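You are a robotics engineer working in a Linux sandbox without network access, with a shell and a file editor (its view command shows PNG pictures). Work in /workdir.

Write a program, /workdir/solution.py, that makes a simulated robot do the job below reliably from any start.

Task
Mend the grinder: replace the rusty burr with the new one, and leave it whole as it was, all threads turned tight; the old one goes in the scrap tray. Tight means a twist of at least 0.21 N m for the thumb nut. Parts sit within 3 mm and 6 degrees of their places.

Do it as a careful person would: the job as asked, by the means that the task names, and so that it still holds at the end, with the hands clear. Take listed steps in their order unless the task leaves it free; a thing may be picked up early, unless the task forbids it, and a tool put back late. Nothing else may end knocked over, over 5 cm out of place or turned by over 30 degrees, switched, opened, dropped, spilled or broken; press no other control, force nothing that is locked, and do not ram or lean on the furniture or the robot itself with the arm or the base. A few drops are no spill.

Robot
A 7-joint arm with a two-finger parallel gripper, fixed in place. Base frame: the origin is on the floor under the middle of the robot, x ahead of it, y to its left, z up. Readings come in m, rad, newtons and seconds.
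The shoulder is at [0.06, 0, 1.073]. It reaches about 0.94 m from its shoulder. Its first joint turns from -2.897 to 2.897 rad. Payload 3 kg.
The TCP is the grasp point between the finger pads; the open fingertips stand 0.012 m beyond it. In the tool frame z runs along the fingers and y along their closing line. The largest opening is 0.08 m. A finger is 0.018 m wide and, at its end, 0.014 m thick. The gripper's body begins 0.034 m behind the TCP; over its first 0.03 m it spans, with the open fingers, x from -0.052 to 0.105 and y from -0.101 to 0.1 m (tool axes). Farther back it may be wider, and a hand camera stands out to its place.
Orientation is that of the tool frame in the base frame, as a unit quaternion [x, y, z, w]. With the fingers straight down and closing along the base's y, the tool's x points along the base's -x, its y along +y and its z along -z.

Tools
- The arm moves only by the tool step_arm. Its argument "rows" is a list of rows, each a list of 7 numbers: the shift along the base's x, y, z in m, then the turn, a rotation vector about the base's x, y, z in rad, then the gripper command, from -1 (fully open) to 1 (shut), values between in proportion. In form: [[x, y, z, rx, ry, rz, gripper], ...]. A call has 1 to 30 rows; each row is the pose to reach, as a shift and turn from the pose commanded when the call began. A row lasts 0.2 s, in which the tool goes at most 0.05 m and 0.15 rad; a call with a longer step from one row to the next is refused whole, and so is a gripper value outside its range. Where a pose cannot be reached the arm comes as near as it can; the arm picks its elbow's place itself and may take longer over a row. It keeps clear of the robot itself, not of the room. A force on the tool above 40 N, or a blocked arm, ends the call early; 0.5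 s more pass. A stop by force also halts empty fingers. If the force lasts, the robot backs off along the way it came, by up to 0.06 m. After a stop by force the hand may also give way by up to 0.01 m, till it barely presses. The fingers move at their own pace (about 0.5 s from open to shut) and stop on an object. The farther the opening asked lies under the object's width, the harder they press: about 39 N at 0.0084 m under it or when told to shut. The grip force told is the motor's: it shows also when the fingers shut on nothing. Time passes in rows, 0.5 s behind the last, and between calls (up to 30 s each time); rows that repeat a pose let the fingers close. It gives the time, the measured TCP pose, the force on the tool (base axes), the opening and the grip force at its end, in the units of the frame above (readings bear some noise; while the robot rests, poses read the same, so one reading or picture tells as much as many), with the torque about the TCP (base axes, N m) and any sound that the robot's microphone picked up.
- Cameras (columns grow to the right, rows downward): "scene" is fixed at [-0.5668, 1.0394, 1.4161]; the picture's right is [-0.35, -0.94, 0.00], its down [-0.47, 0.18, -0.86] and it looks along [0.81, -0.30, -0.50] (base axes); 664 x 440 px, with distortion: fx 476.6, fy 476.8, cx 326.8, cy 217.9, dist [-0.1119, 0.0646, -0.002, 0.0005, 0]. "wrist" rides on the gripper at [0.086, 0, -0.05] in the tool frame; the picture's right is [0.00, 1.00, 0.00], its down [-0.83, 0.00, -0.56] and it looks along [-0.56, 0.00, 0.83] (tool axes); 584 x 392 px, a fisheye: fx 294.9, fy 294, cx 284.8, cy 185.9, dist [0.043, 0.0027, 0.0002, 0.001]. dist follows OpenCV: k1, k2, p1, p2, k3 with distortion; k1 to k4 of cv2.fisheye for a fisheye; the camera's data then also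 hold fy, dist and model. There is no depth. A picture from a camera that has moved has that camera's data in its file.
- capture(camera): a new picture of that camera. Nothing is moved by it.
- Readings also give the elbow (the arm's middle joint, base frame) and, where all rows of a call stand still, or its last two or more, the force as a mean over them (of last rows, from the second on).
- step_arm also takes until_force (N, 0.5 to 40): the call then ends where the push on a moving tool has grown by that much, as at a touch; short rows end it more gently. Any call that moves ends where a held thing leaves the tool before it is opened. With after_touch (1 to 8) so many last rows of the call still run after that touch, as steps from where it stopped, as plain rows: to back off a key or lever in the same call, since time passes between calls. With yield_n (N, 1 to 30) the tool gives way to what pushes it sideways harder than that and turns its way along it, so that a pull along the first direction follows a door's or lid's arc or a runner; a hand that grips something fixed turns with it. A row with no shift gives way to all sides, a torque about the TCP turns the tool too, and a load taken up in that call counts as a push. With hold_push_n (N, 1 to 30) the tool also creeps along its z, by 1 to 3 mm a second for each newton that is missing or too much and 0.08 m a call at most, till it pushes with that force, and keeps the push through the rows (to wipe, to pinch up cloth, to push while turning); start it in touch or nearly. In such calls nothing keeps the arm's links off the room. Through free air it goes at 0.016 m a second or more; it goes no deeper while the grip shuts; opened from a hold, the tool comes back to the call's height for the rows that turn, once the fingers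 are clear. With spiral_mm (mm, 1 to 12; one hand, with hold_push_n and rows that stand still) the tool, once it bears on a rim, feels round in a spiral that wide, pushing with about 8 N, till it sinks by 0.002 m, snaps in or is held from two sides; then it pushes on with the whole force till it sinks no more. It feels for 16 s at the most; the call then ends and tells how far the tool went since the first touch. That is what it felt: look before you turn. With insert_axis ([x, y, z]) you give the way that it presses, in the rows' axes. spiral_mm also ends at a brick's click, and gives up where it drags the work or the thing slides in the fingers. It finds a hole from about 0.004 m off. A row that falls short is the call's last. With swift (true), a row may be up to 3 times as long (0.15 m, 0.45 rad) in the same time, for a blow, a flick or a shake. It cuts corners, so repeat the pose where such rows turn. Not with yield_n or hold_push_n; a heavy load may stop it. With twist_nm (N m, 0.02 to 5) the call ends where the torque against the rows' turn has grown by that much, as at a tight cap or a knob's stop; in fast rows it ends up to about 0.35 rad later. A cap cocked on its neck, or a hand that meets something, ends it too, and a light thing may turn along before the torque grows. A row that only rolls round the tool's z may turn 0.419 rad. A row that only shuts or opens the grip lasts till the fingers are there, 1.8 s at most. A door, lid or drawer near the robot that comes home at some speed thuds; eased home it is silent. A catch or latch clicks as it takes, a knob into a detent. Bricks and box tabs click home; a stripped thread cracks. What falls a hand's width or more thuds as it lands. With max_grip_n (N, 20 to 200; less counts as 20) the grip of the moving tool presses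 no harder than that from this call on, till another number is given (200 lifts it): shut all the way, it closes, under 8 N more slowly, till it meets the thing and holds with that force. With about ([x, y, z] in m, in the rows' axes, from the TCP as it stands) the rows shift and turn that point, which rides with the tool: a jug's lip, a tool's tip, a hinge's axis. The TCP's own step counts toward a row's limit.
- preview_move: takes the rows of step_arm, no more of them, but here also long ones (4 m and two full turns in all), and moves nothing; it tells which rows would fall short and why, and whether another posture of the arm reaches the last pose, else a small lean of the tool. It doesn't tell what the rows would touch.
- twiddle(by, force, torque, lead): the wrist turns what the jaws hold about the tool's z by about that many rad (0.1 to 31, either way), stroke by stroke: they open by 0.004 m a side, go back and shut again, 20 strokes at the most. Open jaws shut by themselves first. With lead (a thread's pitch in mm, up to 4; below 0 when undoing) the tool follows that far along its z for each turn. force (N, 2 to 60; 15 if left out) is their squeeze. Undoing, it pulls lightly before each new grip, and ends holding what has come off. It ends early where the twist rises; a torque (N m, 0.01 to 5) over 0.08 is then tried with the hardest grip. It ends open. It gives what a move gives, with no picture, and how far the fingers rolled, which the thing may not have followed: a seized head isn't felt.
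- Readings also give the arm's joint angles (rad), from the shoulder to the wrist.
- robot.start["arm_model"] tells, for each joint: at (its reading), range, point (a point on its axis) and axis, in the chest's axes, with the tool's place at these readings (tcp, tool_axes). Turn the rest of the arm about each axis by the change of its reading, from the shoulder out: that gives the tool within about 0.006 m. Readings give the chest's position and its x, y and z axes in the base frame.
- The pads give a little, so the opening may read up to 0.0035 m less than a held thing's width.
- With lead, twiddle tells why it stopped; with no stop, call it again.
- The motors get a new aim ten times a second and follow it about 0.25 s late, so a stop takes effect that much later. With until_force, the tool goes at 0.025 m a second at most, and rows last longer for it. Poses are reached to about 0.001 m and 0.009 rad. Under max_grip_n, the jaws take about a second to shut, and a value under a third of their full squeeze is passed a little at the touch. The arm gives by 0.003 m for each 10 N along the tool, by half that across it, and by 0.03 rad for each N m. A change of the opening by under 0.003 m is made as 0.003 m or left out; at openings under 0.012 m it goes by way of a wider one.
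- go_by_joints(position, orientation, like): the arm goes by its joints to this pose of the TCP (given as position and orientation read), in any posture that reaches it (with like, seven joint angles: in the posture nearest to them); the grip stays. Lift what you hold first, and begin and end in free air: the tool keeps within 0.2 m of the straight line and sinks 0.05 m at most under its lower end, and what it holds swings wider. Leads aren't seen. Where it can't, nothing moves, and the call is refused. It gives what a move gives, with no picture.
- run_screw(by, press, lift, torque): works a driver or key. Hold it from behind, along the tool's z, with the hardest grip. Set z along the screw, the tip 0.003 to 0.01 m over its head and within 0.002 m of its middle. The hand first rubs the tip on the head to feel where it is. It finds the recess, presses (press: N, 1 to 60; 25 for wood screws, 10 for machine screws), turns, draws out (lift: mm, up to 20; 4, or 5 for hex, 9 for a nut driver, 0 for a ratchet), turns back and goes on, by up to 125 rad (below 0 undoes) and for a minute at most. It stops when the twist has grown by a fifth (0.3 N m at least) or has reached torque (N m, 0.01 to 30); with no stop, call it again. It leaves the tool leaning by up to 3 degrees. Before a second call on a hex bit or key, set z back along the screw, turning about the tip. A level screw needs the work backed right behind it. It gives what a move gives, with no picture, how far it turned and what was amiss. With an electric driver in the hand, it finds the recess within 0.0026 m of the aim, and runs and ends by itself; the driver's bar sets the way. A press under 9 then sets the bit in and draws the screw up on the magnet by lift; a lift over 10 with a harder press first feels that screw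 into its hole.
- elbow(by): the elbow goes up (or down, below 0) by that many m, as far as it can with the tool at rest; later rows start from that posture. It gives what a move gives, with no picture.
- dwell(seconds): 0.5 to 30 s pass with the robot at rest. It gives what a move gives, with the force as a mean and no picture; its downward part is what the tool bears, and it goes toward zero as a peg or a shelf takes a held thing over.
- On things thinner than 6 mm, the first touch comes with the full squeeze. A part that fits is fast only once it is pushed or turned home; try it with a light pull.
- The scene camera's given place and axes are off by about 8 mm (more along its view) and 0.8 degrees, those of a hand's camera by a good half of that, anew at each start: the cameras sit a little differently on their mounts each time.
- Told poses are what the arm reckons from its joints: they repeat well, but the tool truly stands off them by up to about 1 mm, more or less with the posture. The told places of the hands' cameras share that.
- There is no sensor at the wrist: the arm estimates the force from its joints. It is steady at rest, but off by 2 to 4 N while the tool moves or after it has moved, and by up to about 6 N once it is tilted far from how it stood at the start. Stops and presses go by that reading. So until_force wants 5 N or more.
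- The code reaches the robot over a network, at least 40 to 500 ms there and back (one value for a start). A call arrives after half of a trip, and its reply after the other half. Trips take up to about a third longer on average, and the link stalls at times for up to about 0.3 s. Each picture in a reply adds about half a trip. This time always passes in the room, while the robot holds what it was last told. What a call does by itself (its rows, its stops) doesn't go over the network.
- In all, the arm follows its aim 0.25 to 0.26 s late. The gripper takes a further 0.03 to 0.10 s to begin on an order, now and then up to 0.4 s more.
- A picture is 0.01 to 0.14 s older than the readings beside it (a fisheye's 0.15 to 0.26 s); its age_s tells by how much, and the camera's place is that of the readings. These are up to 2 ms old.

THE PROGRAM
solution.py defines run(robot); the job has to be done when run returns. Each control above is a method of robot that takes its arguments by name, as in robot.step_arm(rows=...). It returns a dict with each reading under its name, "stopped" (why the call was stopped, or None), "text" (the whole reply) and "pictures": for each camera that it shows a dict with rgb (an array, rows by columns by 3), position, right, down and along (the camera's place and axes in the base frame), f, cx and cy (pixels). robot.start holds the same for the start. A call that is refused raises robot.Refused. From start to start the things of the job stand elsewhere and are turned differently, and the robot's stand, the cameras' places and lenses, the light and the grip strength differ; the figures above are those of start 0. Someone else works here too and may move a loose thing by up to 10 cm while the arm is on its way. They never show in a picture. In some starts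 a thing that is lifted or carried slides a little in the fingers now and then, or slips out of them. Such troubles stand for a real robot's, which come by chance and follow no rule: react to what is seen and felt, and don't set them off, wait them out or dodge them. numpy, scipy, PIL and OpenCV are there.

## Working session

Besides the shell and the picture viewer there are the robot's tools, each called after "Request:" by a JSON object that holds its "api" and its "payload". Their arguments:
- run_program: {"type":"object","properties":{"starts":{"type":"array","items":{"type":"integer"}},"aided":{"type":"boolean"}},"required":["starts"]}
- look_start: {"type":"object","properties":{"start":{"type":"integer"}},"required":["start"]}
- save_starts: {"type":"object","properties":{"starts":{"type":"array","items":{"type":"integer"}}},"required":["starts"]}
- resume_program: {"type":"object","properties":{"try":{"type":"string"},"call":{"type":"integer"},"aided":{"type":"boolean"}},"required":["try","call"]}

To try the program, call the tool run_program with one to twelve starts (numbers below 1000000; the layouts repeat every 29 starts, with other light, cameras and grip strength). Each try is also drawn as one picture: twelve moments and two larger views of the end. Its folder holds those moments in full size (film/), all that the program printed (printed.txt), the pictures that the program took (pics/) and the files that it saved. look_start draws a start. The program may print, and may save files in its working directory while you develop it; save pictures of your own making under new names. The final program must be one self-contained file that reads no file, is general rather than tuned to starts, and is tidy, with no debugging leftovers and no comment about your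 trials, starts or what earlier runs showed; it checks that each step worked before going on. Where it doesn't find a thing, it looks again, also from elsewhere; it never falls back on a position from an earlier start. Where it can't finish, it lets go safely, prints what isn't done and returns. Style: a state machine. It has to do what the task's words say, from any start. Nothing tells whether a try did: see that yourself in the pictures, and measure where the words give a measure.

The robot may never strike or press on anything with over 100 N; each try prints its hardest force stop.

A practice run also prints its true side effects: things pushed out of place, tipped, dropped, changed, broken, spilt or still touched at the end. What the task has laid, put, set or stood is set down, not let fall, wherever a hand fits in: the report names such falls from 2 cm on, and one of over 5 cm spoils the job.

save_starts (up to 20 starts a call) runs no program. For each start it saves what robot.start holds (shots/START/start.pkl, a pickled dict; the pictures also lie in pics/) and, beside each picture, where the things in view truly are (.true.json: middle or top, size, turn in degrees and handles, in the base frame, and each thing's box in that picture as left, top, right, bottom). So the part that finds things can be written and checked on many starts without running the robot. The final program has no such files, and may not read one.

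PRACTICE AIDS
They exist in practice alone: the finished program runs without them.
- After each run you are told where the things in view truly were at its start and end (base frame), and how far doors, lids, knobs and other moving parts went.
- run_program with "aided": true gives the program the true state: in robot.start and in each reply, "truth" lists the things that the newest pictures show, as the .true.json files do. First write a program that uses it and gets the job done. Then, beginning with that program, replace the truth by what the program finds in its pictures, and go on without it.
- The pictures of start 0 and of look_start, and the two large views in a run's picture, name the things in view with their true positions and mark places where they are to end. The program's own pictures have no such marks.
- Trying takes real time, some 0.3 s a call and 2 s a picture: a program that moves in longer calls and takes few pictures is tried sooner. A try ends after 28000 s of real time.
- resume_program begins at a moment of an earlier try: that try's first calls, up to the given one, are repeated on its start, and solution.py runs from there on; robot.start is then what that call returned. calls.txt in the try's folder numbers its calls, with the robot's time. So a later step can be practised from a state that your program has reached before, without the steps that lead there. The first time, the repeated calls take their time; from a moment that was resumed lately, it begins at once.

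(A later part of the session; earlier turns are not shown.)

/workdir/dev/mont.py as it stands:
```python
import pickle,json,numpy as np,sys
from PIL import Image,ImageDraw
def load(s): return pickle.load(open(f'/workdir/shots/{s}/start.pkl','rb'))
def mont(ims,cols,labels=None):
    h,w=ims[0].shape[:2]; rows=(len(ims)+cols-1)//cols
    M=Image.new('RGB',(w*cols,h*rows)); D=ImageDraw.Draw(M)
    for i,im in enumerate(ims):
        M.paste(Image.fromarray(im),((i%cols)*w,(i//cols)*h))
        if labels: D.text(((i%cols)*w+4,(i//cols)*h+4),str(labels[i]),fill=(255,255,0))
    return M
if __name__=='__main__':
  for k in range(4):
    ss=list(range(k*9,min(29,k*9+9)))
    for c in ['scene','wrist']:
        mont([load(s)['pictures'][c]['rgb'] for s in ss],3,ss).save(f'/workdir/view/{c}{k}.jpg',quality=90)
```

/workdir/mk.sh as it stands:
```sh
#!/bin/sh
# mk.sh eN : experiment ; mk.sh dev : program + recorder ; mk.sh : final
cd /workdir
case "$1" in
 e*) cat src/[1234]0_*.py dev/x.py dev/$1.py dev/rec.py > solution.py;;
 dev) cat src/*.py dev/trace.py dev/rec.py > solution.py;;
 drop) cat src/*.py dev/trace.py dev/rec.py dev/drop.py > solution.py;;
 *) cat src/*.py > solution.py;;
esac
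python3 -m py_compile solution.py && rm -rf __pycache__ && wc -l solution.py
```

View /workdir/view/m.jpg

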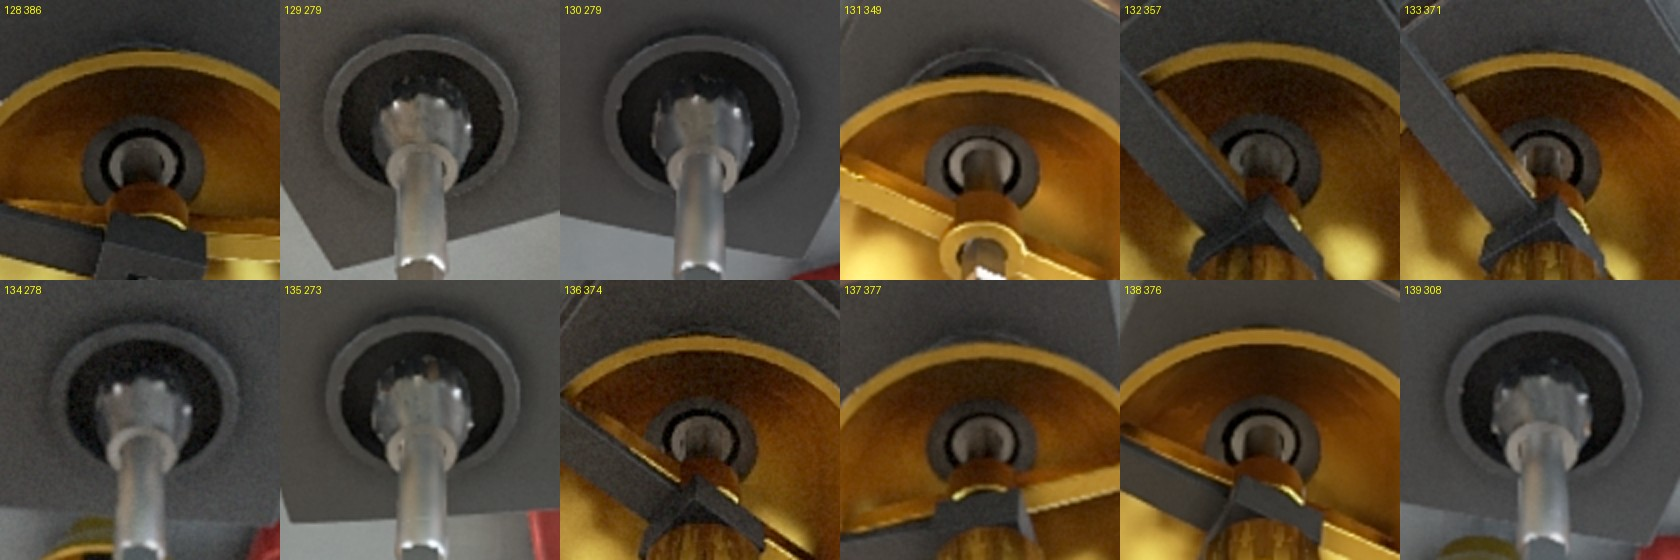

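```bash
cd /workdir && cat src/50_bench*
```

```text
# ------------------------------------------------------------- the workplace

@dataclass
class Handle:
    """Where the jaws can take a part, in its own frame."""

    point: np.ndarray
    across: np.ndarray
    width: float

    @property
    def gape(self):
        return self.width + 0.018

    def frames(self, pose):
        """For a part at that pose, both poses at the handle whose y runs across it and whose x is level."""
        turns = [Rot.from_euler("ZX", [azimuth(way) - np.pi / 2, np.arctan2(way[2], length(way[:2]))])
                 for way in pose.r.apply([self.across, -self.across])]
        return [Pose(pose(self.point), turn) for turn in turns]


@dataclass
class Grip:
    """A tool pose at a part, the part's width between the jaws and the opening with which they pass it."""

    tool: Pose
    width: float
    gape: float


def round_handles(width, heights, x=0):
    """All round an upright cylinder; sizes in mm."""
    return [Handle(np.array([x, 0, z]) * MM, heading(turn * DEG), width * MM)
            for z in heights for turn in range(0, 180, 15)]


def end_handles(height, x=0):
    """From a part's foot to its top."""
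    return [Handle(np.array([x, 0, height / 2]) * MM, UP, height * MM)]


def wall_handles(radius, z, thickness, flare=0.0):
    """All along a round wall that flares out by an angle."""
    return [Handle((radius * out + z * UP) * MM, np.cos(flare) * out - np.sin(flare) * UP, thickness * MM)
            for out in map(heading, np.arange(24) * 15 * DEG)]


@dataclass(eq=False)
class Part:
    """A part of the grinder, how it is handled and where it is."""

    name: str
    shape: Shape
    colour: Callable
    seat: float                 # its foot's height over the grinder's
    hold: float                 # the grip's height over its foot
    width: float                # between the jaws
    gape: float                 # the opening with which the jaws pass it
    handles: list               # where else it can be gripped
    lean: float = 0.0           # the lean that keeps the hand clear of the shaft
    play: float = 3 * MM        # how far above its seat it may stand before the nut is run down
    sag: float = 0.0            # how it tilts in its seat while the nut is loose
    keyed: bool = False         # whether its direction matters
    bored: bool = False         # whether it shows a dark bore when it stands
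    pose: Pose = None           # where it was last seen off the grinder
    lost: bool = False
    proud: float = 0.0          # how far it stands above its seat
    amiss: bool = False         # it is on the shaft, but has to be fitted anew


class Bench:
    """Where the things are, and the planning that follows from it."""

    def __init__(self):
        low = dict(seat=0.084, hold=0.022, lean=48 * DEG, bored=True)
        burr = dict(width=0.029, gape=0.05, handles=round_handles(29, (10, 17)) + end_handles(30), **low)
        self.rusty = Part("rusty burr", BURR, is_rust, **burr)
        self.burr = Part("new burr", BURR, is_steel, lost=True, **burr)
        self.ring = Part("ring burr", RING, is_steel, width=0.049, gape=0.07,
                         handles=round_handles(49, (12, 20)) + end_handles(32), **low)
        self.hopper = Part("hopper", HOPPER, is_brass, seat=0.108, hold=0.045, width=0.022, gape=0.036, keyed=True,
                           handles=wall_handles(44, 39, 4, 26 * DEG) + wall_handles(23, 3, 12)
                           + round_handles(58, (4,)))
        self.crank = Part("crank", CRANK, is_dark, seat=0.156, hold=0.012, width=0.022, gape=0.044, keyed=True,
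                          handles=round_handles(25, (25,), x=84) + end_handles(38, x=84) + end_handles(4, x=45),
                          play=5.5 * MM, sag=6 * DEG)
        self.nut = Part("thumb nut", NUT, is_brass, seat=0.169, hold=0.012, width=0.027, gape=0.046,
                        handles=round_handles(27, (5, 10, 15)) + end_handles(18), play=THREAD_LENGTH + 3 * MM)
        self.order = [self.burr, self.ring, self.hopper, self.crank, self.nut]
        self.stack = [self.rusty] + self.order[1:]
        self.loose = [self.burr]
        self.level, self.spoilt_spots, self.mishaps = TABLE_HEIGHT, [], []
        self.table = self.body = self.tray = self.board = None
        self.stray = None       # a part that has fallen on or against the grinder

    def sound(self):
        """Whether all that is on the shaft may stay there."""
        return all(part is due and not part.amiss for part, due in zip(self.stack, self.order))

    def due(self):
        """The part that is to be fitted next, if any."""
        return self.order[len(self.stack)] if self.sound() and len(self.stack) < len(self.order) else None

    def wanted(self):
        """The loose part that is to be picked up next."""
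        return self.stray or (self.due() if self.in_tray(self.rusty) else self.rusty)

    def uncover(self, part):
        """Have the hopper taken off to get at a part; gives whether it is still on."""
        if self.hopper in self.stack:
            self.stray, self.hopper.amiss = part, True
        return self.hopper in self.stack

    def covered(self, part):
        return part is self.stray and self.hopper.amiss

    def in_hopper(self, part):
        """Whether a part that cannot be got at may lie in the seated hopper."""
        return self.covered(part) and (part.pose is None or part.pose.p[2] > self.level + self.hopper.seat)

    def missing(self):
        """The part that is to be looked for, if any."""
        return next((part for part in reversed(self.loose) if part.lost and not self.covered(part)), None)

    def taken_up(self, part):
        """Note that a part no longer lies about."""
        self.loose.remove(part)
        part.lost = False
        if part is self.stray:
            self.stray = None

    def seat(self, part):
        return self.body.raised(part.seat + part.proud)

    def loosely_seated(self, part):
        return self.seat(part).changed(np.array([0, 0, 0, 0, part.sag, 0]), np.array([part.width / 2, 0, 0]))

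    def grinder(self):
        """The outline of the body with the parts that show on it."""
        shape = BODY
        for part in self.stack[2:] or self.stack:
            shape = shape.joined(part.shape, part.seat + part.proud)
        return shape

    def things(self, skip=None):
        """All that is known to stand on the table, as (shape, pose) pairs."""
        things = [(BODY, self.body), (TRAY, self.tray), (BOARD, self.board)]
        things += [(part.shape, self.seat(part)) for part in self.stack if self.body and part is not skip]
        things += [(part.shape, part.pose) for part in self.loose if not part.lost and part is not skip]
        return [(shape, pose) for shape, pose in things if pose]

    def relief(self, things):
        """A map of these things' heights.  Clutter that is none of the known things counts as tall."""
        chart = heights(things, self.level)
        known = grown(heights(self.things(), self.level) > self.level + MM, 12)
        chart[self.table.clutter & ~known] = self.level + 0.27
        return chart

    def reliefs(self, things):
        """The map of heights with ever wider margins round the things."""
        chart = self.relief(things)
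        return [chart] + [grown(chart, cells) for cells in (1, 2, 4)]

    def effort(self, tool):
        """The strain of a tool pose; it is higher where something went wrong before."""
        return strain(tool) + sum(1.5 for pose in self.mishaps if length((pose.p - tool.p)[:2]) < 0.04
                                  and (pose.r.inv() * tool.r).magnitude() < 0.4)

    def cost(self, tool, opening, reliefs):
        effort, poses = self.effort(tool), [tool, backed_off(tool, 0.05)] if abs(tool.m[2, 1]) > 0.1 else [tool]
        return effort + max(crowding(pose, opening, reliefs) for pose in poses) if effort < np.inf else effort

    def standing(self, part, pose):
        """The pose of a part that stands upright on whatever is under that pose."""
        return Pose(at_height(pose.p, read_map(heights(self.things(part), self.level), pose.p)), spin(pose.yaw))

    def possible(self, part, pose):
        """Whether the part can be at that pose: over the table, and not inside something else."""
        skin = pose(part.shape.skin)
        if skin[:, 2].min() < self.level - 6 * MM or not read_map(self.table.top, skin).any():
            return False
        return not any(shape.contains(place.local(skin), -4 * MM).any() for shape, place in self.things(part))

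    def in_tray(self, part):
        if part not in self.loose or part.lost:
            return False
        return bool((np.abs(self.tray.local(part.pose(part.shape.middle))) < [0.055, 0.04, 0.03]).all())

    def seat_grasp(self, part):
        """The tool pose that holds a part in its seat."""
        yaws = self.body.yaw + np.array([0, np.pi]) if part.keyed else bearing(self.body.p) + np.arange(24) * 15 * DEG
        tools = [gripping(self.seat(part).p + UP * part.hold, yaw, part.lean) for yaw in yaws]
        if not part.lean:
            return min(tools, key=wrist_twist)
        reliefs = self.reliefs([])
        return min(tools, key=lambda tool: self.effort(tool) + min(crowding(tool, part.gape, reliefs), 9))

    def seating(self, part, in_hand):
        """The tool pose that puts a part, as it lies in the fingers, in its seat."""
        yaw = self.body.yaw if part.keyed else (self.seat_grasp(part) * in_hand).yaw
        foot = Pose(self.seat(part).p + UP * THREAD_LENGTH * (part is self.nut), spin(yaw))
        ways = spun(foot, (0, 180) if part is self.hopper else (0,))
        return min((way * in_hand.inv() for way in ways), key=wrist_twist)

    def ready(self, part, in_hand):
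        """Whether a part that is held so can be brought to its seat."""
        return (in_hand.axis @ usual_hold(part).axis > np.cos(5 * DEG)
                and length(in_hand(UP * part.hold) - GRIP_POINT) < 5 * MM
                and strain(self.seating(part, in_hand)) < np.inf)

    def knob_grasp(self):
        """The tool pose with the jaws on both sides of the place where the crank's knob belongs."""
        reliefs, knob = self.reliefs([]), self.seat(self.crank)(KNOB)
        tools = [(abs(lean), gripping(knob, self.body.yaw + turn, lean))
                 for turn in (0, np.pi) for lean in (0, -0.4, 0.4)]
        return cheapest((extra + self.cost(tool, KNOB_GAPE, reliefs), tool) for extra, tool in tools)[1]

    def rim_grip(self, side):
        """The grip at the seated hopper's rim, on one side (1 or -1) of its bridge."""
        handle = max(self.hopper.handles, key=lambda handle: side * handle.point[1])
        tools = [tool * gripping(0 * UP, 0.0, 0.0) for tool in handle.frames(self.seat(self.hopper))]
        return Grip(min(tools, key=self.effort), handle.width, handle.gape)

    def usual_grip(self, part, pose, reliefs):
        """The best grip that takes a part from that pose ready for its seat, as (cost, grip)."""
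        tools = [way * usual_hold(part).inv() for way in spun(pose, (0, 180) if part.keyed else range(0, 360, 15))]
        return cheapest((self.cost(tool, part.gape, reliefs) + 3 * abs(tool.m[2, 1]), Grip(tool, part.width, part.gape))
                        for tool in tools
                        if -tool.axis[2] > FLATTEST and (not part.keyed or self.ready(part, tool.inv() * pose)))

    def best_grip(self, part):
        """The best grip for a loose part: ready for its seat, or else good for standing it up in the open."""
        reliefs = self.reliefs(self.things(part))
        best = self.usual_grip(part, part.pose, reliefs)
        for grip in other_grips(part) if best[0] > REGRIP_COST else ():
            cost = REGRIP_COST + 1 + grip.tool.axis[2] + self.cost(grip.tool, grip.gape, reliefs)
            if cost < best[0] and passes(grip, part):
                in_hand = grip.tool.inv() * part.pose
                tilt = (Pose(r=resting_turn(part, in_hand, grip.gape)) * in_hand).tilt
                best = cheapest([best, (cost + 6 * tilt, grip)])
        return best[1]

    def can_slide(self, part, shift, chart):
        """Whether a loose part can slide by that much, to a place where it can be gripped."""
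        path = [part.pose.moved(shift * share) for share in np.linspace(0.2, 1, 5)]
        middles = np.array([pose(part.shape.middle) for pose in path])
        floor = part.pose(part.shape.corners)[:, 2].min()
        return (read_map(chart, middles).max() - 4 * MM < floor < self.level + 0.014
                and read_map(shrunk(self.table.top, 10), middles[-1])
                and all(self.possible(part, pose) for pose in path)
                and self.best_grip(replace(part, pose=path[-1])) is not None)

    def nudging(self, part):
        """The best way to push a part into the open, as (tool pose, shift); None if there is none."""
        reliefs, best = self.reliefs(self.things(part)), (np.inf, None)
        for distance in (0.045, 0.08, 0.12):
            for way in map(heading, self.body.yaw + np.arange(16) * np.pi / 8):
                if 40 * distance > best[0] or not self.can_slide(part, way * (distance - 6 * MM), reliefs[1]):
                    continue
                for tool in pushers(part, way):
                    cost = 40 * distance + self.cost(tool, 0.0, reliefs)
                    if cost < best[0] and passes(Grip(tool, 0.0, 0.0), part) and all(
                            self.cost(tool.moved(way * far), 0.0, reliefs) < np.inf
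                            for far in np.arange(distance, 0, -0.012)):
                        best = cost, (tool, way * distance)
        return best[1]

    def free_spots(self, part):
        """Level places that are in nobody's way."""
        chart = self.relief(self.things(part))
        flat = (grown(chart, 4) + grown(-chart, 4) < MM) & (chart < self.level + 0.01) & shrunk(self.table.top, 9)
        flat &= shrunk(grown(self.table.bare, 2), 3) | (chart > self.level + 0.006)
        grips = [self.usual_grip(other, other.pose, self.reliefs(self.things(other)))[1]
                 for other in self.loose if not other.lost and other is not self.rusty]
        later = [(grip.tool, grip.gape) for grip in grips if grip]
        if self.rusty in self.stack:
            later.append((self.tray_placing(self.rusty, usual_hold(self.rusty), self.rusty.gape), self.rusty.gape))
        taken = heights([(TRAY, self.tray), *self.spoilt_spots], self.level) > self.level + MM
        for tool, gape in later:
            if tool:
                skin = tool(hand_shape(gape).skin)
                taken |= filled_hull(cells_of(skin[skin[:, 2] < max(self.level + 0.07, tool.p[2])]))
        return flat & ~grown(taken, 4)

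    def tray_placing(self, part, in_hand, gape):
        reliefs, ways = self.reliefs(self.things(part)), placings(part, in_hand, gape)
        spots = [self.tray([x, y, TRAY_FLOOR]) for x in (0, -0.015, 0.015) for y in (0, -0.008, 0.008)]
        tools = [(extra + 20 * length(spot - spots[0]), way.moved(spot)) for spot in spots for extra, way in ways]
        return cheapest((extra + self.cost(tool, gape, reliefs), tool) for extra, tool in tools)[1]

    def parking(self, part, in_hand, gape, near, tip=None):
        """The best tool pose to set the held part down where it can be picked up again, as (cost, pose).

        With tip, a turn in the tool frame, there is also room to pour over that place.
        """
        reliefs, free, ready = self.reliefs(self.things(part)), self.free_spots(part), self.ready(part, in_hand)
        spots = GRID[::4, ::4][shrunk(free, 3)[::4, ::4]]
        spots[:, 2] = read_map(reliefs[0], spots)
        detours = 8 * length((spots - near)[:, :2]) + 1.0 * ~read_map(shrunk(self.table.top, 20), spots)
        best, ways = (np.inf, None), placings(part, in_hand, gape)
        for detour, spot in sorted(zip(detours, spots), key=lambda pair: pair[0])[:400]:
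            if detour + 0.3 > best[0]:
                break
            tools = [(detour + extra, way.moved(spot)) for extra, way in ways]
            if tip:
                pouring = [tool.raised(POURING_HEIGHT) * tip for _, tool in tools]
                tools = [(extra + strain(pose) + crowding(pose, gape, reliefs), tool)
                         for (extra, tool), pose in zip(tools, pouring)]
            cost, tool = cheapest((extra + self.cost(tool, gape, reliefs), tool) for extra, tool in tools
                                  if read_map(free, (tool * in_hand)(part.shape.corners)).all()
                                  and extra + strain(tool) < best[0])
            if cost < best[0] and not ready:
                cost += self.usual_grip(part, Pose(spot, spin((tool * in_hand).yaw)), reliefs)[0]
            best = cheapest([best, (cost, tool)])
        return best

    def vantage(self, point, yaw, distance):
        """A free tool pose from which the camera looks at the point, as nearly as may be with that yaw."""
        chart = grown(self.relief(self.things()), 5) + 0.02
        options = []
        for turn in np.arange(-3, 3.1, 0.3):
            for back in np.arange(0, 0.25, 0.04):
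                tool = Pose(point, hand_turn(yaw + turn)) * Pose(-LENS - (distance + back) * SIGHT)
                if strain(tool) < 1.5:
                    options.append((abs(turn) + 5 * back, tool))
        for _, tool in sorted(options, key=lambda pair: pair[0]):
            if crowding(tool, 0.08, [chart]) == 0:
                return tool
        raise Trouble("a place cannot be looked at")

    def overpass(self, start, goal, skin, floor):
        """The lowest way to over the goal that keeps the forearm, and these points of the tool, clear of all things."""
        chart = np.maximum(grown(self.relief(self.things()), 5), self.level + floor) + 0.014
        way = [start] + [within_reach(tool) for tool in way_between(start, goal, 0.036)]
        need = [tool.p[2] + max(intrusion(chart, tool(skin)), intrusion(chart, forearm_skin(tool)) + 0.02)
                for tool in way]
        need = np.maximum(ndimage.maximum_filter1d(need, 3), min(start.p[2], goal.p[2]))
        need = np.minimum(np.maximum.accumulate(need), np.maximum.accumulate(need[::-1])[::-1])
        return [within_reach(tool.at(z)) for tool, z in zip(way, need)]


def cheapest(options):
    """The (cost, thing) pair of the least cost; the thing is None if none is feasible."""
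    return min([(np.inf, None), *options], key=lambda pair: pair[0])


def heights(things, level):
    chart = np.full((CELLS, CELLS), level, np.float32)
    clouds = [pose(cloud) for shape, pose in things for cloud in shape.solids]
    for cloud in sorted(clouds, key=lambda points: points[:, 2].max()):
        cv2.fillConvexPoly(chart, cv2.convexHull(cells_of(cloud)), max(cloud[:, 2].max(), level))
    return chart


def intrusion(chart, points):
    """How far the deepest of the points lies under a map of heights."""
    return (read_map(chart, points) - points[:, 2]).max()


def forearm_skin(tool):
    return Posture(tool).forearm(FOREARM.skin)


def hand_margins(points):
    """The room that these points of the hand need under them, as a column."""
    return np.where(points[:, 2:] < -0.03, 6 * MM, 0.0)


def crowding(tool, opening, reliefs):
    """A cost for each margin that the hand or the forearm intrudes on; infinite where they would touch."""
    skin = hand_shape(opening).skin
    hand = tool(skin) - UP * hand_margins(skin)
    headroom = -intrusion(reliefs[-1], forearm_skin(tool))
    if headroom < 0.012:
        return np.inf
    return (50 * max(0.05 - headroom, 0)
            + sum(cost for cost, chart in zip((np.inf, 3.0, 1.0, 0.7), reliefs) if intrusion(chart, hand) > 0))


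def gripping(point, yaw, lean):
    """The tool pose that grips at a point."""
    return Pose(point, hand_turn(yaw, lean)) * Pose(-GRIP_POINT)


def usual_hold(part):
    """The part's pose in the tool frame when it is held ready for its seat."""
    return gripping(UP * part.hold, 0.0, part.lean).inv()


def other_grips(part):
    """Grips at the handles of a loose part, with the fingertips clear of what it lies on."""
    floor = part.pose(part.shape.corners)[:, 2].min()
    for handle in part.handles:
        hand = hand_shape(handle.gape).corners
        for frame in handle.frames(part.pose):
            for lean in LEANS:
                tool = frame * gripping(0 * UP, 0.0, lean)
                rise = floor + 3 * MM - tool(hand[hand[:, 2] > 0])[:, 2].min()
                if -tool.axis[2] > FLATTEST and rise < 5 * MM:
                    yield Grip(backed_off(tool, max(rise, 0.0)), handle.width, handle.gape)


def pushers(part, way):
    """Tool poses with the shut fingertips just behind a loose part that is to go that way."""
    skin, hand = part.pose(part.shape.skin), hand_shape(0.0).corners
    middle = part.pose(part.shape.middle)
    rear = at_height(middle + way * (((skin - middle) @ way).min() - 6 * MM), skin[:, 2].min() + 8 * MM)
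    for yaw in azimuth(way) + np.arange(16) * np.pi / 8:
        for lean in LEANS:
            tips = hand_turn(yaw, lean).apply(hand[hand[:, 2] > 0])
            front = tips[tips @ way > (tips @ way).max() - 3 * MM].mean(0)
            for aside in (0, -4 * MM, 4 * MM):
                yield Pose(rear + aside * np.cross(UP, way) - at_height(front, tips[:, 2].min()), hand_turn(yaw, lean))


def passes(grip, part):
    """Whether the open jaws come to that grip without touching the part."""
    skin, hand = part.pose(part.shape.skin), hand_shape(grip.gape)
    return not any(hand.contains(backed_off(grip.tool, height).local(skin), 2 * MM).any()
                   for height in np.arange(0, 0.05, 0.012))


def resting_turn(part, in_hand, gape):
    """The tool's orientation, but for its yaw, that sets a held part down as upright as the hand allows."""
    slopes = np.tan(np.arange(-56, 57, 4) * DEG)
    ups = np.vstack([in_hand.axis, np.stack(np.meshgrid(slopes, slopes, -1.0), -1).reshape(-1, 3)])
    ups /= length(ups)[:, None]
    hand = hand_shape(gape).corners
    room = (hand @ ups.T - hand_margins(hand)).min(0) - (in_hand(part.shape.corners) @ ups.T).min(0)
    up = ups[np.argmax(ups @ in_hand.axis + np.minimum(room / MM - 1, 0) - 9 * (-ups[:, 2] < FLATTEST))]
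    return FINGERS_DOWN * bend_to(up, -UP)


def placings(part, in_hand, gape):
    """(cost, tool pose) pairs that rest the held part on the origin; at a cost, the hand stays steeper."""
    swing, ways = (FINGERS_DOWN.inv() * resting_turn(part, in_hand, gape)).as_rotvec(), []
    for cost, share in [(0.0, 1.0), (1.0, 0.7)] if length(swing) > 35 * DEG else [(0.0, 1.0)]:
        turn = FINGERS_DOWN * Rot.from_rotvec(share * swing)
        held = Pose(r=turn) * in_hand
        foot = at_height(held(UP * part.hold), held(part.shape.corners)[:, 2].min())
        ways += [(cost, Pose(r=spin(yaw)) * Pose(-foot, turn)) for yaw in np.arange(16) * np.pi / 8]
    return ways
```

```bash
cd /workdir && cat src/60_skills*
```

```text
# ------------------------------------------------------------------ skills

def tipped(pitches, rolls=(0,), step=15):
    """Orientations with these pitches and rolls, turned all round in steps; all in degrees."""
    return [Rot.from_euler("ZYX", [yaw, pitch, roll], degrees=True)
            for pitch in pitches for roll in rolls for yaw in range(0, 360, step)]


def resting_turns(part):
    """The ways a part may rest: standing, fallen over, propped against something."""
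    if part.shape is CRANK:
        fallen = [turn for pitch, roll in ((3, 73), (-4, 110), (-12, 155))
                  for turn in tipped([pitch], (-roll, roll), 5)]
        return tipped([0], step=5), fallen, tipped((-50, -25, 25, 50), range(0, 360, 45), 12)
    inverted = tipped([180], step=360)
    if part.shape is HOPPER:
        return tipped([0])[:12], tipped([67]) + inverted, tipped((15, 30, 48, 85, 103, 121, 139, 157))
    standing = tipped([0], step=360) + tipped([22], step=45)
    return standing, tipped([90]) + inverted, tipped((45, 68, 112, 135, 158), step=24)


def resting_pose(shape, turn, place):
    """The pose of a shape that is turned so and rests on a place."""
    return Pose(at_height(place - turn.apply(shape.middle), place[2] - turn.apply(shape.skin)[:, 2].min()), turn)


class Hands:
    """Moves and looks that several steps of the job share."""

    def __init__(self, robot):
        self.arm, self.bench = Arm(robot), Bench()
        self.goal, self.gape, self.idle_twists = self.arm.pose, 0.0, []

    def regain_posture(self):
        """High over the table, take the posture that the planning counts on."""
        arm = self.arm
        arm.lift(self.bench.level + 0.36)
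        tool = within_reach(Pose(arm.pose.p, hand_turn(bearing(arm.pose.p) + WRIST_MIDDLE)), 0.06)
        if strain(tool) < np.inf:
            with suppress(Trouble):
                arm.compose(tool, Posture(tool).joints)
                return
        arm.wind_along(ROUND_THE_MAST)

    def travel(self, goal):
        """Go up, across as low as the things in the way allow, and down."""
        arm, bench = self.arm, self.bench
        if goal is None:
            raise Shifted("there is no room for the hand")
        self.goal = goal
        floor = 0.03 if arm.held else 0.08 if length((goal.p - arm.pose.p)[:2]) < 0.1 else 0.2
        skin, low = np.vstack([pose(shape.skin) for shape, pose in arm.riders(Pose())]), bench.level + 0.17
        arm.go(*bench.overpass(arm.pose, goal, skin, floor), careful_below=low)
        if arm.awry():
            self.regain_posture()
            arm.go(*bench.overpass(arm.pose, goal, skin, 0.2))
        arm.go(goal, rest=2, careful_below=low)

    def approach(self, tool, height):
        self.travel(tool and backed_off(tool, height))
        return self.arm.look()

    def approach_grinder(self, tool):
        """Go over a tool pose at the grinder and look; gives that pose, corrected."""
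        before = self.bench.body
        self.follow_body(self.approach(tool, 0.05))
        return self.bench.body * before.inv() * tool

    def look_round(self, point, distance, turns=(-0.8, 0.8)):
        """Pictures of a place from the side that faces away from the grinder."""
        inward = (self.bench.body.p - point)[:2]
        yaw = azimuth(inward) if 0.03 < length(inward) < 0.2 else bearing(point) + WRIST_MIDDLE
        self.arm.jaws(0.08)
        tools = [self.bench.vantage(point, yaw + turn, distance) for turn in turns]
        tools.sort(key=lambda tool: abs(hand_angles(tool)[2] - hand_angles(self.arm.pose)[2]))
        return [self.approach(tool, 0.0) for tool in tools]

    def follow_body(self, view):
        """Bring the grinder's pose up to date."""
        bench = self.bench
        fit, pose = locate([view], bench.grinder(), [bench.body], 12 * MM, leeway(3, 0, 0, 0.5))
        turned = locate([view], bench.grinder(), spun(bench.body, (-3, 3)), 12 * MM, leeway(3, 0, 0, 2))
        fit, pose = best_fit([(fit + 0.05, pose), turned])
        if fit < 0.35:
            raise Shifted("the grinder is not where it was")
        bench.body = pose

    def follow_tray(self, view):
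        fit, pose = locate([view], TRAY, spun(self.bench.tray, (0, -4, 4)), 0.015, leeway(5, 0, 0, 4))
        if fit < 0.25:
            raise Shifted("the scrap tray is not where it was")
        self.bench.tray = pose

    def follow_part(self, part, view):
        """Bring a loose part's pose up to date; gives whether it is still there."""
        guesses = spun(part.pose, (0, -4, 4) if part.keyed else (0,))
        fit, pose = locate([view], part.shape, guesses, 12 * MM, leeway(2, 0.3, 0.5, 4), self.bench.things(part))
        part.lost = fit < 0.32 or not self.looks_like(part, pose, [view])
        if not part.lost:
            part.pose = pose
        return not part.lost

    def follow_hold(self, view):
        """See whether the held part has slid in the fingers."""
        arm = self.arm
        view.hand, riding = view.hand[:1], view.hand
        slides = [Pose(-UP * drop * MM) * arm.pose * Pose(r=Rot.from_rotvec([0, tip * DEG, 0])) * arm.in_hand
                  for drop, tip in ((0, 0), (4, 0), (8, 0), (2, 7), (2, -7))]
        slack = [1.0 * MM, 0.6 * MM, 1.5 * MM, 0.3 * DEG, 3 * DEG, 0.5 * DEG]
        fits = [refine([view], arm.held.shape, pose, slack, pivot=pose.local(arm.pose.p), reaches=(7, 4, 2.5, 1.5, 1.5))
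                for pose in slides]
        fit, pose = best_fit([(fits[0][0] + 0.06, fits[0][1])] + fits[1:])
        if fit > 0.35:
            arm.in_hand = arm.pose.inv() * pose
        view.hand = riding

    def looks_like(self, part, pose, views):
        """Whether the colours at that pose are the part's."""
        for view in views:
            inside = view.cover([(part.shape, pose)]) & ~view.cover(view.hand)
            alike = inside.any() and self.bench.table.shows(view, part.colour)[inside].mean() > 0.35
            if alike and part.bored and pose.tilt < FALLEN and length((pose.p - self.bench.body.p)[:2]) > 0.015:
                mouth = view.project(pose([[2 * part.shape.middle]]))
                alike = sample(view.colour, mouth)[0, 0, 2] < self.bench.table.colour[2] - 0.5
            if alike:
                return True
        return False

    def likeness(self, part, place, views):
        """How much a place, seen from afar, looks like the part."""
        views = nearest_views(views, place + UP * 0.02, 2)
        guesses = spun(Pose(place + UP * 0.004), range(0, 360, 15) if part.keyed else (0,))
        scores = []
        for view in views:
            fit, pose = locate([view], part.shape, guesses, 0.02 + part.shape.middle[0], leeway(10, 4, 12, 10))
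            scores.append(fit + 0.3 * self.looks_like(part, pose, [view]))
        return np.mean(scores or [0])

    def likely_places(self, part, views):
        """The three places on the table that look most like the part."""
        bench = self.bench
        places = bench.table.odd_places(views, [thing for thing in bench.things() if thing[0] not in (TRAY, BOARD)], 10)
        places = [at_height(place, bench.level) for place in places]
        odds = [self.likeness(part, place, views) - 0.03 * rank for rank, place in enumerate(places)]
        return [places[index] for index in np.argsort(odds)[::-1][:3]]

    def examine(self, part, place):
        """Look closely for a part at a place; gives (agreement, pose)."""
        bench, size = self.bench, length(np.ptp(part.shape.skin, axis=0))
        views = self.look_round(place + UP * 0.015, 0.15 + 0.7 * size)
        others, fits = bench.things(), []
        nearby = bench.relief(others)[length((GRID - place)[..., :2]) < 0.02]
        levels = [place[2]] if place[2] > bench.level else np.unique(np.round(np.percentile(nearby, [10, 80]), 3))
        for turns, doubt, enough in zip(resting_turns(part), (0.0, 0.04, 0.06), (0.7, 0.48, 0.0)):
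            guesses = [resting_pose(part.shape, turn, at_height(place, level)) for turn in turns for level in levels]
            for _, guess in search(views, part.shape, guesses, max(0.4 * size, 0.028), others, keep=6):
                fit, pose = refine(views, part.shape, guess, leeway(5, 5, 12, 12), others,
                                   reaches=(6, 4, 3, 2, 1.5, 1.5))
                if bench.possible(part, pose) and self.looks_like(part, pose, views):
                    fits.append((fit - doubt, pose))
            if best_fit(fits)[0] > enough:
                break
        fit, pose = best_fit(fits)
        if pose is None:
            return fit, pose
        if part is bench.hopper:
            fit, pose = best_fit(refine(views, HOPPER, guess, leeway(1, 1, 1, 8), others)
                                 for guess in spun(pose, range(0, 180, 10)))
        if pose.tilt < 15 * DEG:
            upright_fit, upright = refine(views, part.shape, bench.standing(part, pose), leeway(4, 0, 0, 5), others)
            if upright_fit > fit - 0.1 or (pose.tilt < 7 * DEG and abs(upright.p[2] - pose.p[2]) < 3.5 * MM):
                pose = upright
        fit = np.mean([refine([view], part.shape, pose, leeway(1, 1, 0, 0), others)[0] for view in views])
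        return (fit if any(bench.table.stands_out(view, part.shape, pose) for view in views) else fit - 0.12), pose

    def find(self, part, places, least):
        """Examine places until the part is plainly seen; gives its best pose, if that agrees well enough."""
        fits = [(least, None)]
        for place in places:
            fits.append(self.examine(part, place))
            if fits[-1][0] > 0.54:
                break
        return best_fit(fits)[1]

    def inspect_seat(self, part, views):
        """Look for a lost part on the shaft.  If it is there, it joins the stack; gives whether it is."""
        bench, part.proud = self.bench, 0.0
        seat, others = bench.seat(part), [(bench.grinder(), bench.body)]
        guesses = [bench.loosely_seated(part).raised(by) for by in np.arange(0, SHAFT_TOP - part.seat + MM, 2.5 * MM)]
        fit, pose = locate(views, part.shape, guesses, 3 * MM, leeway(1.5, 3, 3, 6), others, keep=3)
        if fit < 0.4 or not self.looks_like(part, pose, views):
            return False
        part.proud = max(pose.p[2] - seat.p[2], 0.0)
        part.amiss = part.proud > part.play
        if not part.amiss and part is not bench.nut:
            part.proud = 0.0
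        bench.taken_up(part)
        bench.stack.append(part)
        return True

    def nut_side(self):
        """On which side of the hopper's bridge (1 or -1) the thumb nut seems to lie."""
        bench, seat = self.bench, self.bench.seat(self.bench.hopper)
        guesses = [side * Pose((0.022, 0, z), Rot.from_rotvec([0, tilt * DEG, 0])) * Pose(-NUT.middle)
                   for side in spun(seat, range(0, 360, 20)) for z in (0.029, 0.038) for tilt in (-45, 0, 45, 135)]
        views = self.look_round(seat(HOPPER.middle), 0.19)
        _, pose = locate(views, NUT, guesses, 6 * MM, leeway(4, 4, 12, 12), bench.things(bench.hopper), keep=8)
        return 1 if seat.local(pose(NUT.middle))[1] > 0 else -1

    def straddle(self, part, tool):
        """Bring the open jaws down round a part."""
        arm = self.arm
        arm.aim(backed_off(tool, max(arm.pose.p[2] - tool.p[2] - 0.02, 0.025)))
        if arm.lower(tool.p[2], 0.005, way_out(tool)) > 3 * MM:
            raise Trouble(f"the fingers met something on their way to the {part.name}")

    def pinch(self, part, width):
        """Shut the jaws on a part, and see that they stop at its width."""
        arm, before = self.arm, self.arm.opening
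        arm.jaws(width - SQUEEZE)
        if arm.jaws_empty() or abs(arm.opening - width) > 3.5 * MM:
            arm.jaws(before)
            raise Trouble(f"the jaws did not close on the {part.name}")

    def clamp(self, part, pose, width):
        """Take hold of a part that is at that pose."""
        arm, self.gape = self.arm, round(self.arm.opening, 3)
        self.pinch(part, width)
        held = arm.pose.inv() * pose
        if not part.keyed and abs(held.axis[1]) < 0.5:
            held = held * Pose(r=spin(azimuth(held.m[1]) - np.pi / 2))
            held.p[1] = 0.0
        arm.held, arm.in_hand = part, held

    def let_go(self):
        """Open the jaws.  A loose part that they held counts as lost until it is seen."""
        arm, part = self.arm, self.arm.held
        if part and part not in self.bench.stack:
            part.pose, part.lost = arm.pose * arm.in_hand, True
            self.bench.loose.append(part)
        if part or not arm.jaws_empty():
            arm.release(self.gape if part else arm.opening + 0.012)

    def set_down(self, tool):
        """Lower the held part until it rests, let go and see that it stays."""
        arm, bench, part = self.arm, self.bench, self.arm.held
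        self.travel(tool and tool.raised(0.018))
        short = arm.lower(tool.p[2] - 0.008, 0.003)
        if short < 2 * MM:
            arm.lower(tool.p[2] - 0.018, 0.002)
        elif short > 0.018:
            bench.spoilt_spots.append((part.shape, tool * arm.in_hand))
            raise Shifted(f"something is in the way of the {part.name}")
        self.let_go()
        part.pose = bench.standing(part, tool * arm.in_hand)
        arm.lift(tool.p[2] + 0.055, way_out(tool))
        if bench.ready(part, arm.in_hand):
            self.follow_part(part, arm.look())

    def feel_nut_top(self):
        """Touch the thumb nut with the shut fingers; gives the height of its top."""
        arm, tool = self.arm, self.bench.seat_grasp(self.bench.nut)
        self.travel(tool.raised(0.04))
        arm.jaws(0.0)
        if arm.lower(tool.p[2] + 0.004, 0.002) < 2 * MM:
            raise Shifted("the fingers did not meet the thumb nut")
        top = arm.pose.p[2] - FINGERTIP
        arm.lift(top + 0.04)
        arm.jaws(self.bench.nut.gape)
        return top

    def ease_nut(self, angle):
        """Undo the tight nut that the jaws hold, bearing down on it until it gives."""
        self.arm.roll(0, rise=-BEAR_DOWN)
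        self.arm.roll(angle, 0.2, BEAR_DOWN + PITCH * angle / (2 * np.pi))

    def nut_stroke(self, start_yaw):
        """Roll the open jaws back and turn the nut on by half a turn; gives whether it seemed to resist."""
        arm, nut = self.arm, self.bench.nut
        arm.jaws(nut.width + 0.011)
        arm.roll(start_yaw - hand_angles(arm.pose)[2], rise=self.bench.seat_grasp(nut).p[2] - arm.pose.p[2])
        self.idle_twists.append(arm.twist)
        self.pinch(nut, nut.width)
        return bool(arm.roll(-np.pi, 0.11, -PITCH / 2, twist_nm=1.2 * TIGHT))

    def nut_twist(self):
        """Turn the nut on in brisk steps (slow ones drag the crank along) and let go; gives the twist that it took."""
        arm, twists = self.arm, [0.0]
        arm.roll(0, rise=-BEAR_DOWN)
        while len(twists) < 8 and np.mean(twists[-2:]) < 1.6 * TIGHT:
            arm.roll(-9 * DEG)
            twists.append(arm.twist - np.mean(self.idle_twists))
        loaded = arm.twist
        arm.jaws(self.bench.nut.gape)
        relief = loaded - arm.twist
        arm.roll(0, rise=BEAR_DOWN)
        return min(np.mean(twists[-2:]), relief)

    def crank_skew(self):
        """How far the crank is turned against the body."""
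        bench, crank = self.bench, self.bench.crank
        views = self.look_round(bench.seat(crank)([0.02, 0, 0]), 0.17)
        upper = [(part.shape, bench.seat(part)) for part in bench.stack[2:]]
        fit, body = locate(views, BODY, spun(bench.body, range(-15, 4, 3)), 12 * MM, leeway(3, 0, 0, 3), upper)
        if fit < 0.25:
            raise Shifted("the grinder is not where it was")
        bench.body = body
        _, pose = best_fit(refine(views, CRANK, guess, leeway(0.5, 0.5, 0.5, 3), bench.things(crank), pivot=0 * UP)
                           for guess in spun(bench.seat(crank), (-7, -3.5, 0, 3.5)))
        return wrap(pose.yaw - body.yaw)
```

```bash
cd /workdir && ls runs/077_start128 && ls runs/077_start128/pics/*wrist.png | wc -l && sed -n 270,345p runs/077_start128/calls.txt | cut -c1-150; cat dev/lib.py; cat dev/res.py
```

```text
calls.txt
film
film.png
pics
printed.txt
solution.py
65
270 517.3 s step_arm
271 517.3 s capture
272 518.9 s step_arm
273 521.7 s step_arm
274 524.7 s step_arm
275 524.8 s capture
276 531.4 s step_arm
277 532.6 s step_arm
278 534.8 s step_arm
279 543.1 s step_arm
280 545.5 s go_by_joints
281 548.4 s step_arm
282 549.8 s step_arm
283 549.9 s capture
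284 553.5 s step_arm
285 554.8 s step_arm
286 554.8 s capture
287 566.2 s step_arm
288 569.9 s step_arm
289 571.1 s step_arm
290 571.2 s capture
291 572.5 s step_arm
292 575.5 s step_arm
293 576.8 s step_arm
294 583.2 s step_arm
295 584.8 s step_arm
296 585.9 s step_arm
297 586.0 s capture
298 587.5 s step_arm
299 593.0 s step_arm
300 594.9 s step_arm
301 596.0 s step_arm
302 599.4 s step_arm
303 599.5 s capture
304 600.7 s step_arm
305 603.9 s step_arm
306 605.1 s step_arm
307 605.1 s capture
308 606.8 s step_arm
309 609.4 s step_arm
310 613.0 s step_arm
311 613.0 s capture
312 614.3 s step_arm
313 617.5 s step_arm
314 618.6 s step_arm
315 625.1 s step_arm
316 626.3 s step_arm
317 627.4 s step_arm
318 627.5 s capture
319 628.9 s step_arm
320 629.9 s step_arm
321 635.1 s step_arm
322 637.2 s step_arm
323 638.4 s step_arm
324 641.4 s step_arm
325 641.4 s capture
326 642.6 s step_arm
327 645.9 s step_arm
328 647.2 s step_arm
329 647.3 s capture
330 648.8 s step_arm
331 651.4 s step_arm
332 654.9 s step_arm
333 655.0 s capture
334 656.2 s step_arm
335 659.2 s step_arm
336 660.8 s step_arm
337 665.8 s step_arm
338 666.9 s step_arm
339 667.0 s capture
340 668.4 s step_arm
341 669.4 s step_arm
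342 672.8 s step_arm
343 674.9 s step_arm
344 676.1 s step_arm
345 678.3 s step_arm
import glob,pickle,sys,time
sys.path.insert(0,'/workdir/dev')
from mont import mont
for f in sorted(glob.glob('/workdir/src/*.py')): exec(compile(open(f).read(),f,'exec'))
np.set_printoptions(precision=2,suppress=True,linewidth=170)
def loadshots(f,mount=None):
    S=pickle.load(open(f,'rb')); mount=mount or Mount(); V=[]
    for s in S:
        w=s['pic']['model']=='fisheye'
        v=View(s['pic'],mount if w else Mount(),[(hand_shape(s['op']),Pose(s['p'],Rot.from_quat(s['q'])))] if w else []); v.tag=s['tag']; v.truth=s.get('truth'); v.s=s; V.append(v)
    return V,mount
def overlay(v,items,size=480,half=None,centre=None,gamma=0.75):
    px=np.vstack([v.edge_points(s,p,[x for x in items if x[0] is not s])[1] for s,p in items])
    if centre is None: c=(px.max(0)+px.min(0))/2 if len(px) else np.array([292,196.])
    else: c=v.project(np.array(centre))
    half=half or (np.ptp(px,axis=0).max()/2+10 if len(px) else 196); k=size/2/half
    M=np.array([[k,0,size/2-k*c[0]],[0,k,size/2-k*c[1]]])
    im=cv2.warpAffine((255*(v.rgb/255)**gamma).astype(np.uint8),M,(size,size),flags=cv2.INTER_CUBIC)
    for u in px*k+M[:,2]: cv2.circle(im,(int(u[0]*4),int(u[1]*4)),5,(0,255,255),-1,cv2.LINE_AA,2)
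    return im
def show(ims,cols,labels=None,name='m'): mont(ims,cols,labels).save(f'/workdir/view/{name}.jpg',quality=90)
class Lazy(dict):
    def __getitem__(s,i):
        x=dict.__getitem__(s,i)
        if isinstance(x,tuple): v=View(*x[:3]); v.truth=x[3]; s[i]=x=v
        return x
def loadlog(f,mount=None):
    if not f.endswith('.pkl'): f=sorted(glob.glob(f'/workdir/runs/{f}'))[0]+'/log.pkl'
    L=pickle.load(open(f,'rb')); mount=mount or Mount(); V=Lazy(); T={}; last=None
    for i,(n,kw,o) in enumerate(L):
        if 'position' in o: last=o
        for x in o.get('truth') or []: T[x['name']]=x
        p=(o.get('pictures') or {}).get('wrist')
        if p:
            V[i]=(p,mount,[(hand_shape(last['opening']),Pose(last['position'],Rot.from_quat(last['orientation'])))],dict(T))
    return V,mount,T
def tpose(t,h): return Pose([*t['centre'][:2],t['centre'][2]-h/2],spin(t['yaw']*DEG))
import re
def loadrun(run):
    V,m,T=loadlog(run)
    m.error=np.array(re.search(r'mount \[(.*)\]',open(sorted(glob.glob(f'/workdir/runs/{run}'))[0]+'/trace.txt').read()).group(1).split(),float)*1e-3
    return V
# res.py RUN CALL lostname : dev build that takes up an earlier try at that call
import sys,glob,re,pickle,os,numpy as np
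run=sorted(glob.glob('/workdir/runs/'+sys.argv[1]))[0]; call=int(sys.argv[2]); lost=sys.argv[3:]
tr=open(run+'/trace.txt').read(); L=pickle.load(open(run+'/log.pkl','rb')); T={}
for _,_,o in L[:call+1]:
    for x in o.get('truth') or []: T[x['name']]=x
m=re.search(r'calibrate \S+ \[(.*?)\] (\S+) .*mount \[(.*)\]',tr); top=float(re.search(r'feel_nut_top (\S+)',tr).group(1))
f=lambda s:[float(x)*1e-3 for x in s.split()]
b=np.array(f(m.group(1))); S={}
for n,(tn,h) in {'new burr':('new burr',.015),'rusty burr':('rusty burr',.015),'ring burr':('ring burr',.016),'hopper':('bean hopper',.024),'crank':('grinder crank',.019),'thumb nut':('thumb nut',.009)}.items():
    t=T.get(tn)
    if t is None: continue
    y=np.radians(t['yaw']); p=np.array(t['centre'])-[0,0,h]-(n=='crank')*.043*np.array([np.cos(y),np.sin(y),0])
    if n in lost or np.linalg.norm((p-b)[:2])>.02: S[n]=([float(v) for v in p],float(y),n in lost)
os.system('/workdir/mk.sh dev')
open('/workdir/solution.py','a').write(f'''
_init=Job.__init__
def _resumed(s,robot):
    _init(s,robot); b=s.bench
    s.arm.mount.error=np.array({f(m.group(3))}); s.nut_top={top}; b.level=s.nut_top-NUT_TOP
    b.body=Pose({b.tolist()},spin({m.group(2)}*DEG)); b.loose=[]; s.arm.grip=1-s.arm.opening/.04
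    for part in [b.rusty]+b.order:
        x={S}.get(part.name)
        if x:
            if part in b.stack: b.stack.remove(part)
            part.pose,part.lost=Pose(x[0],spin(x[1])),x[2]; b.loose.append(part)
        elif part is b.burr: b.stack.insert(0,part)
    s.arm.lift(b.level+.28)
Job.__init__=_resumed; Job.MOST_TROUBLES=6
''')
print(S)
```

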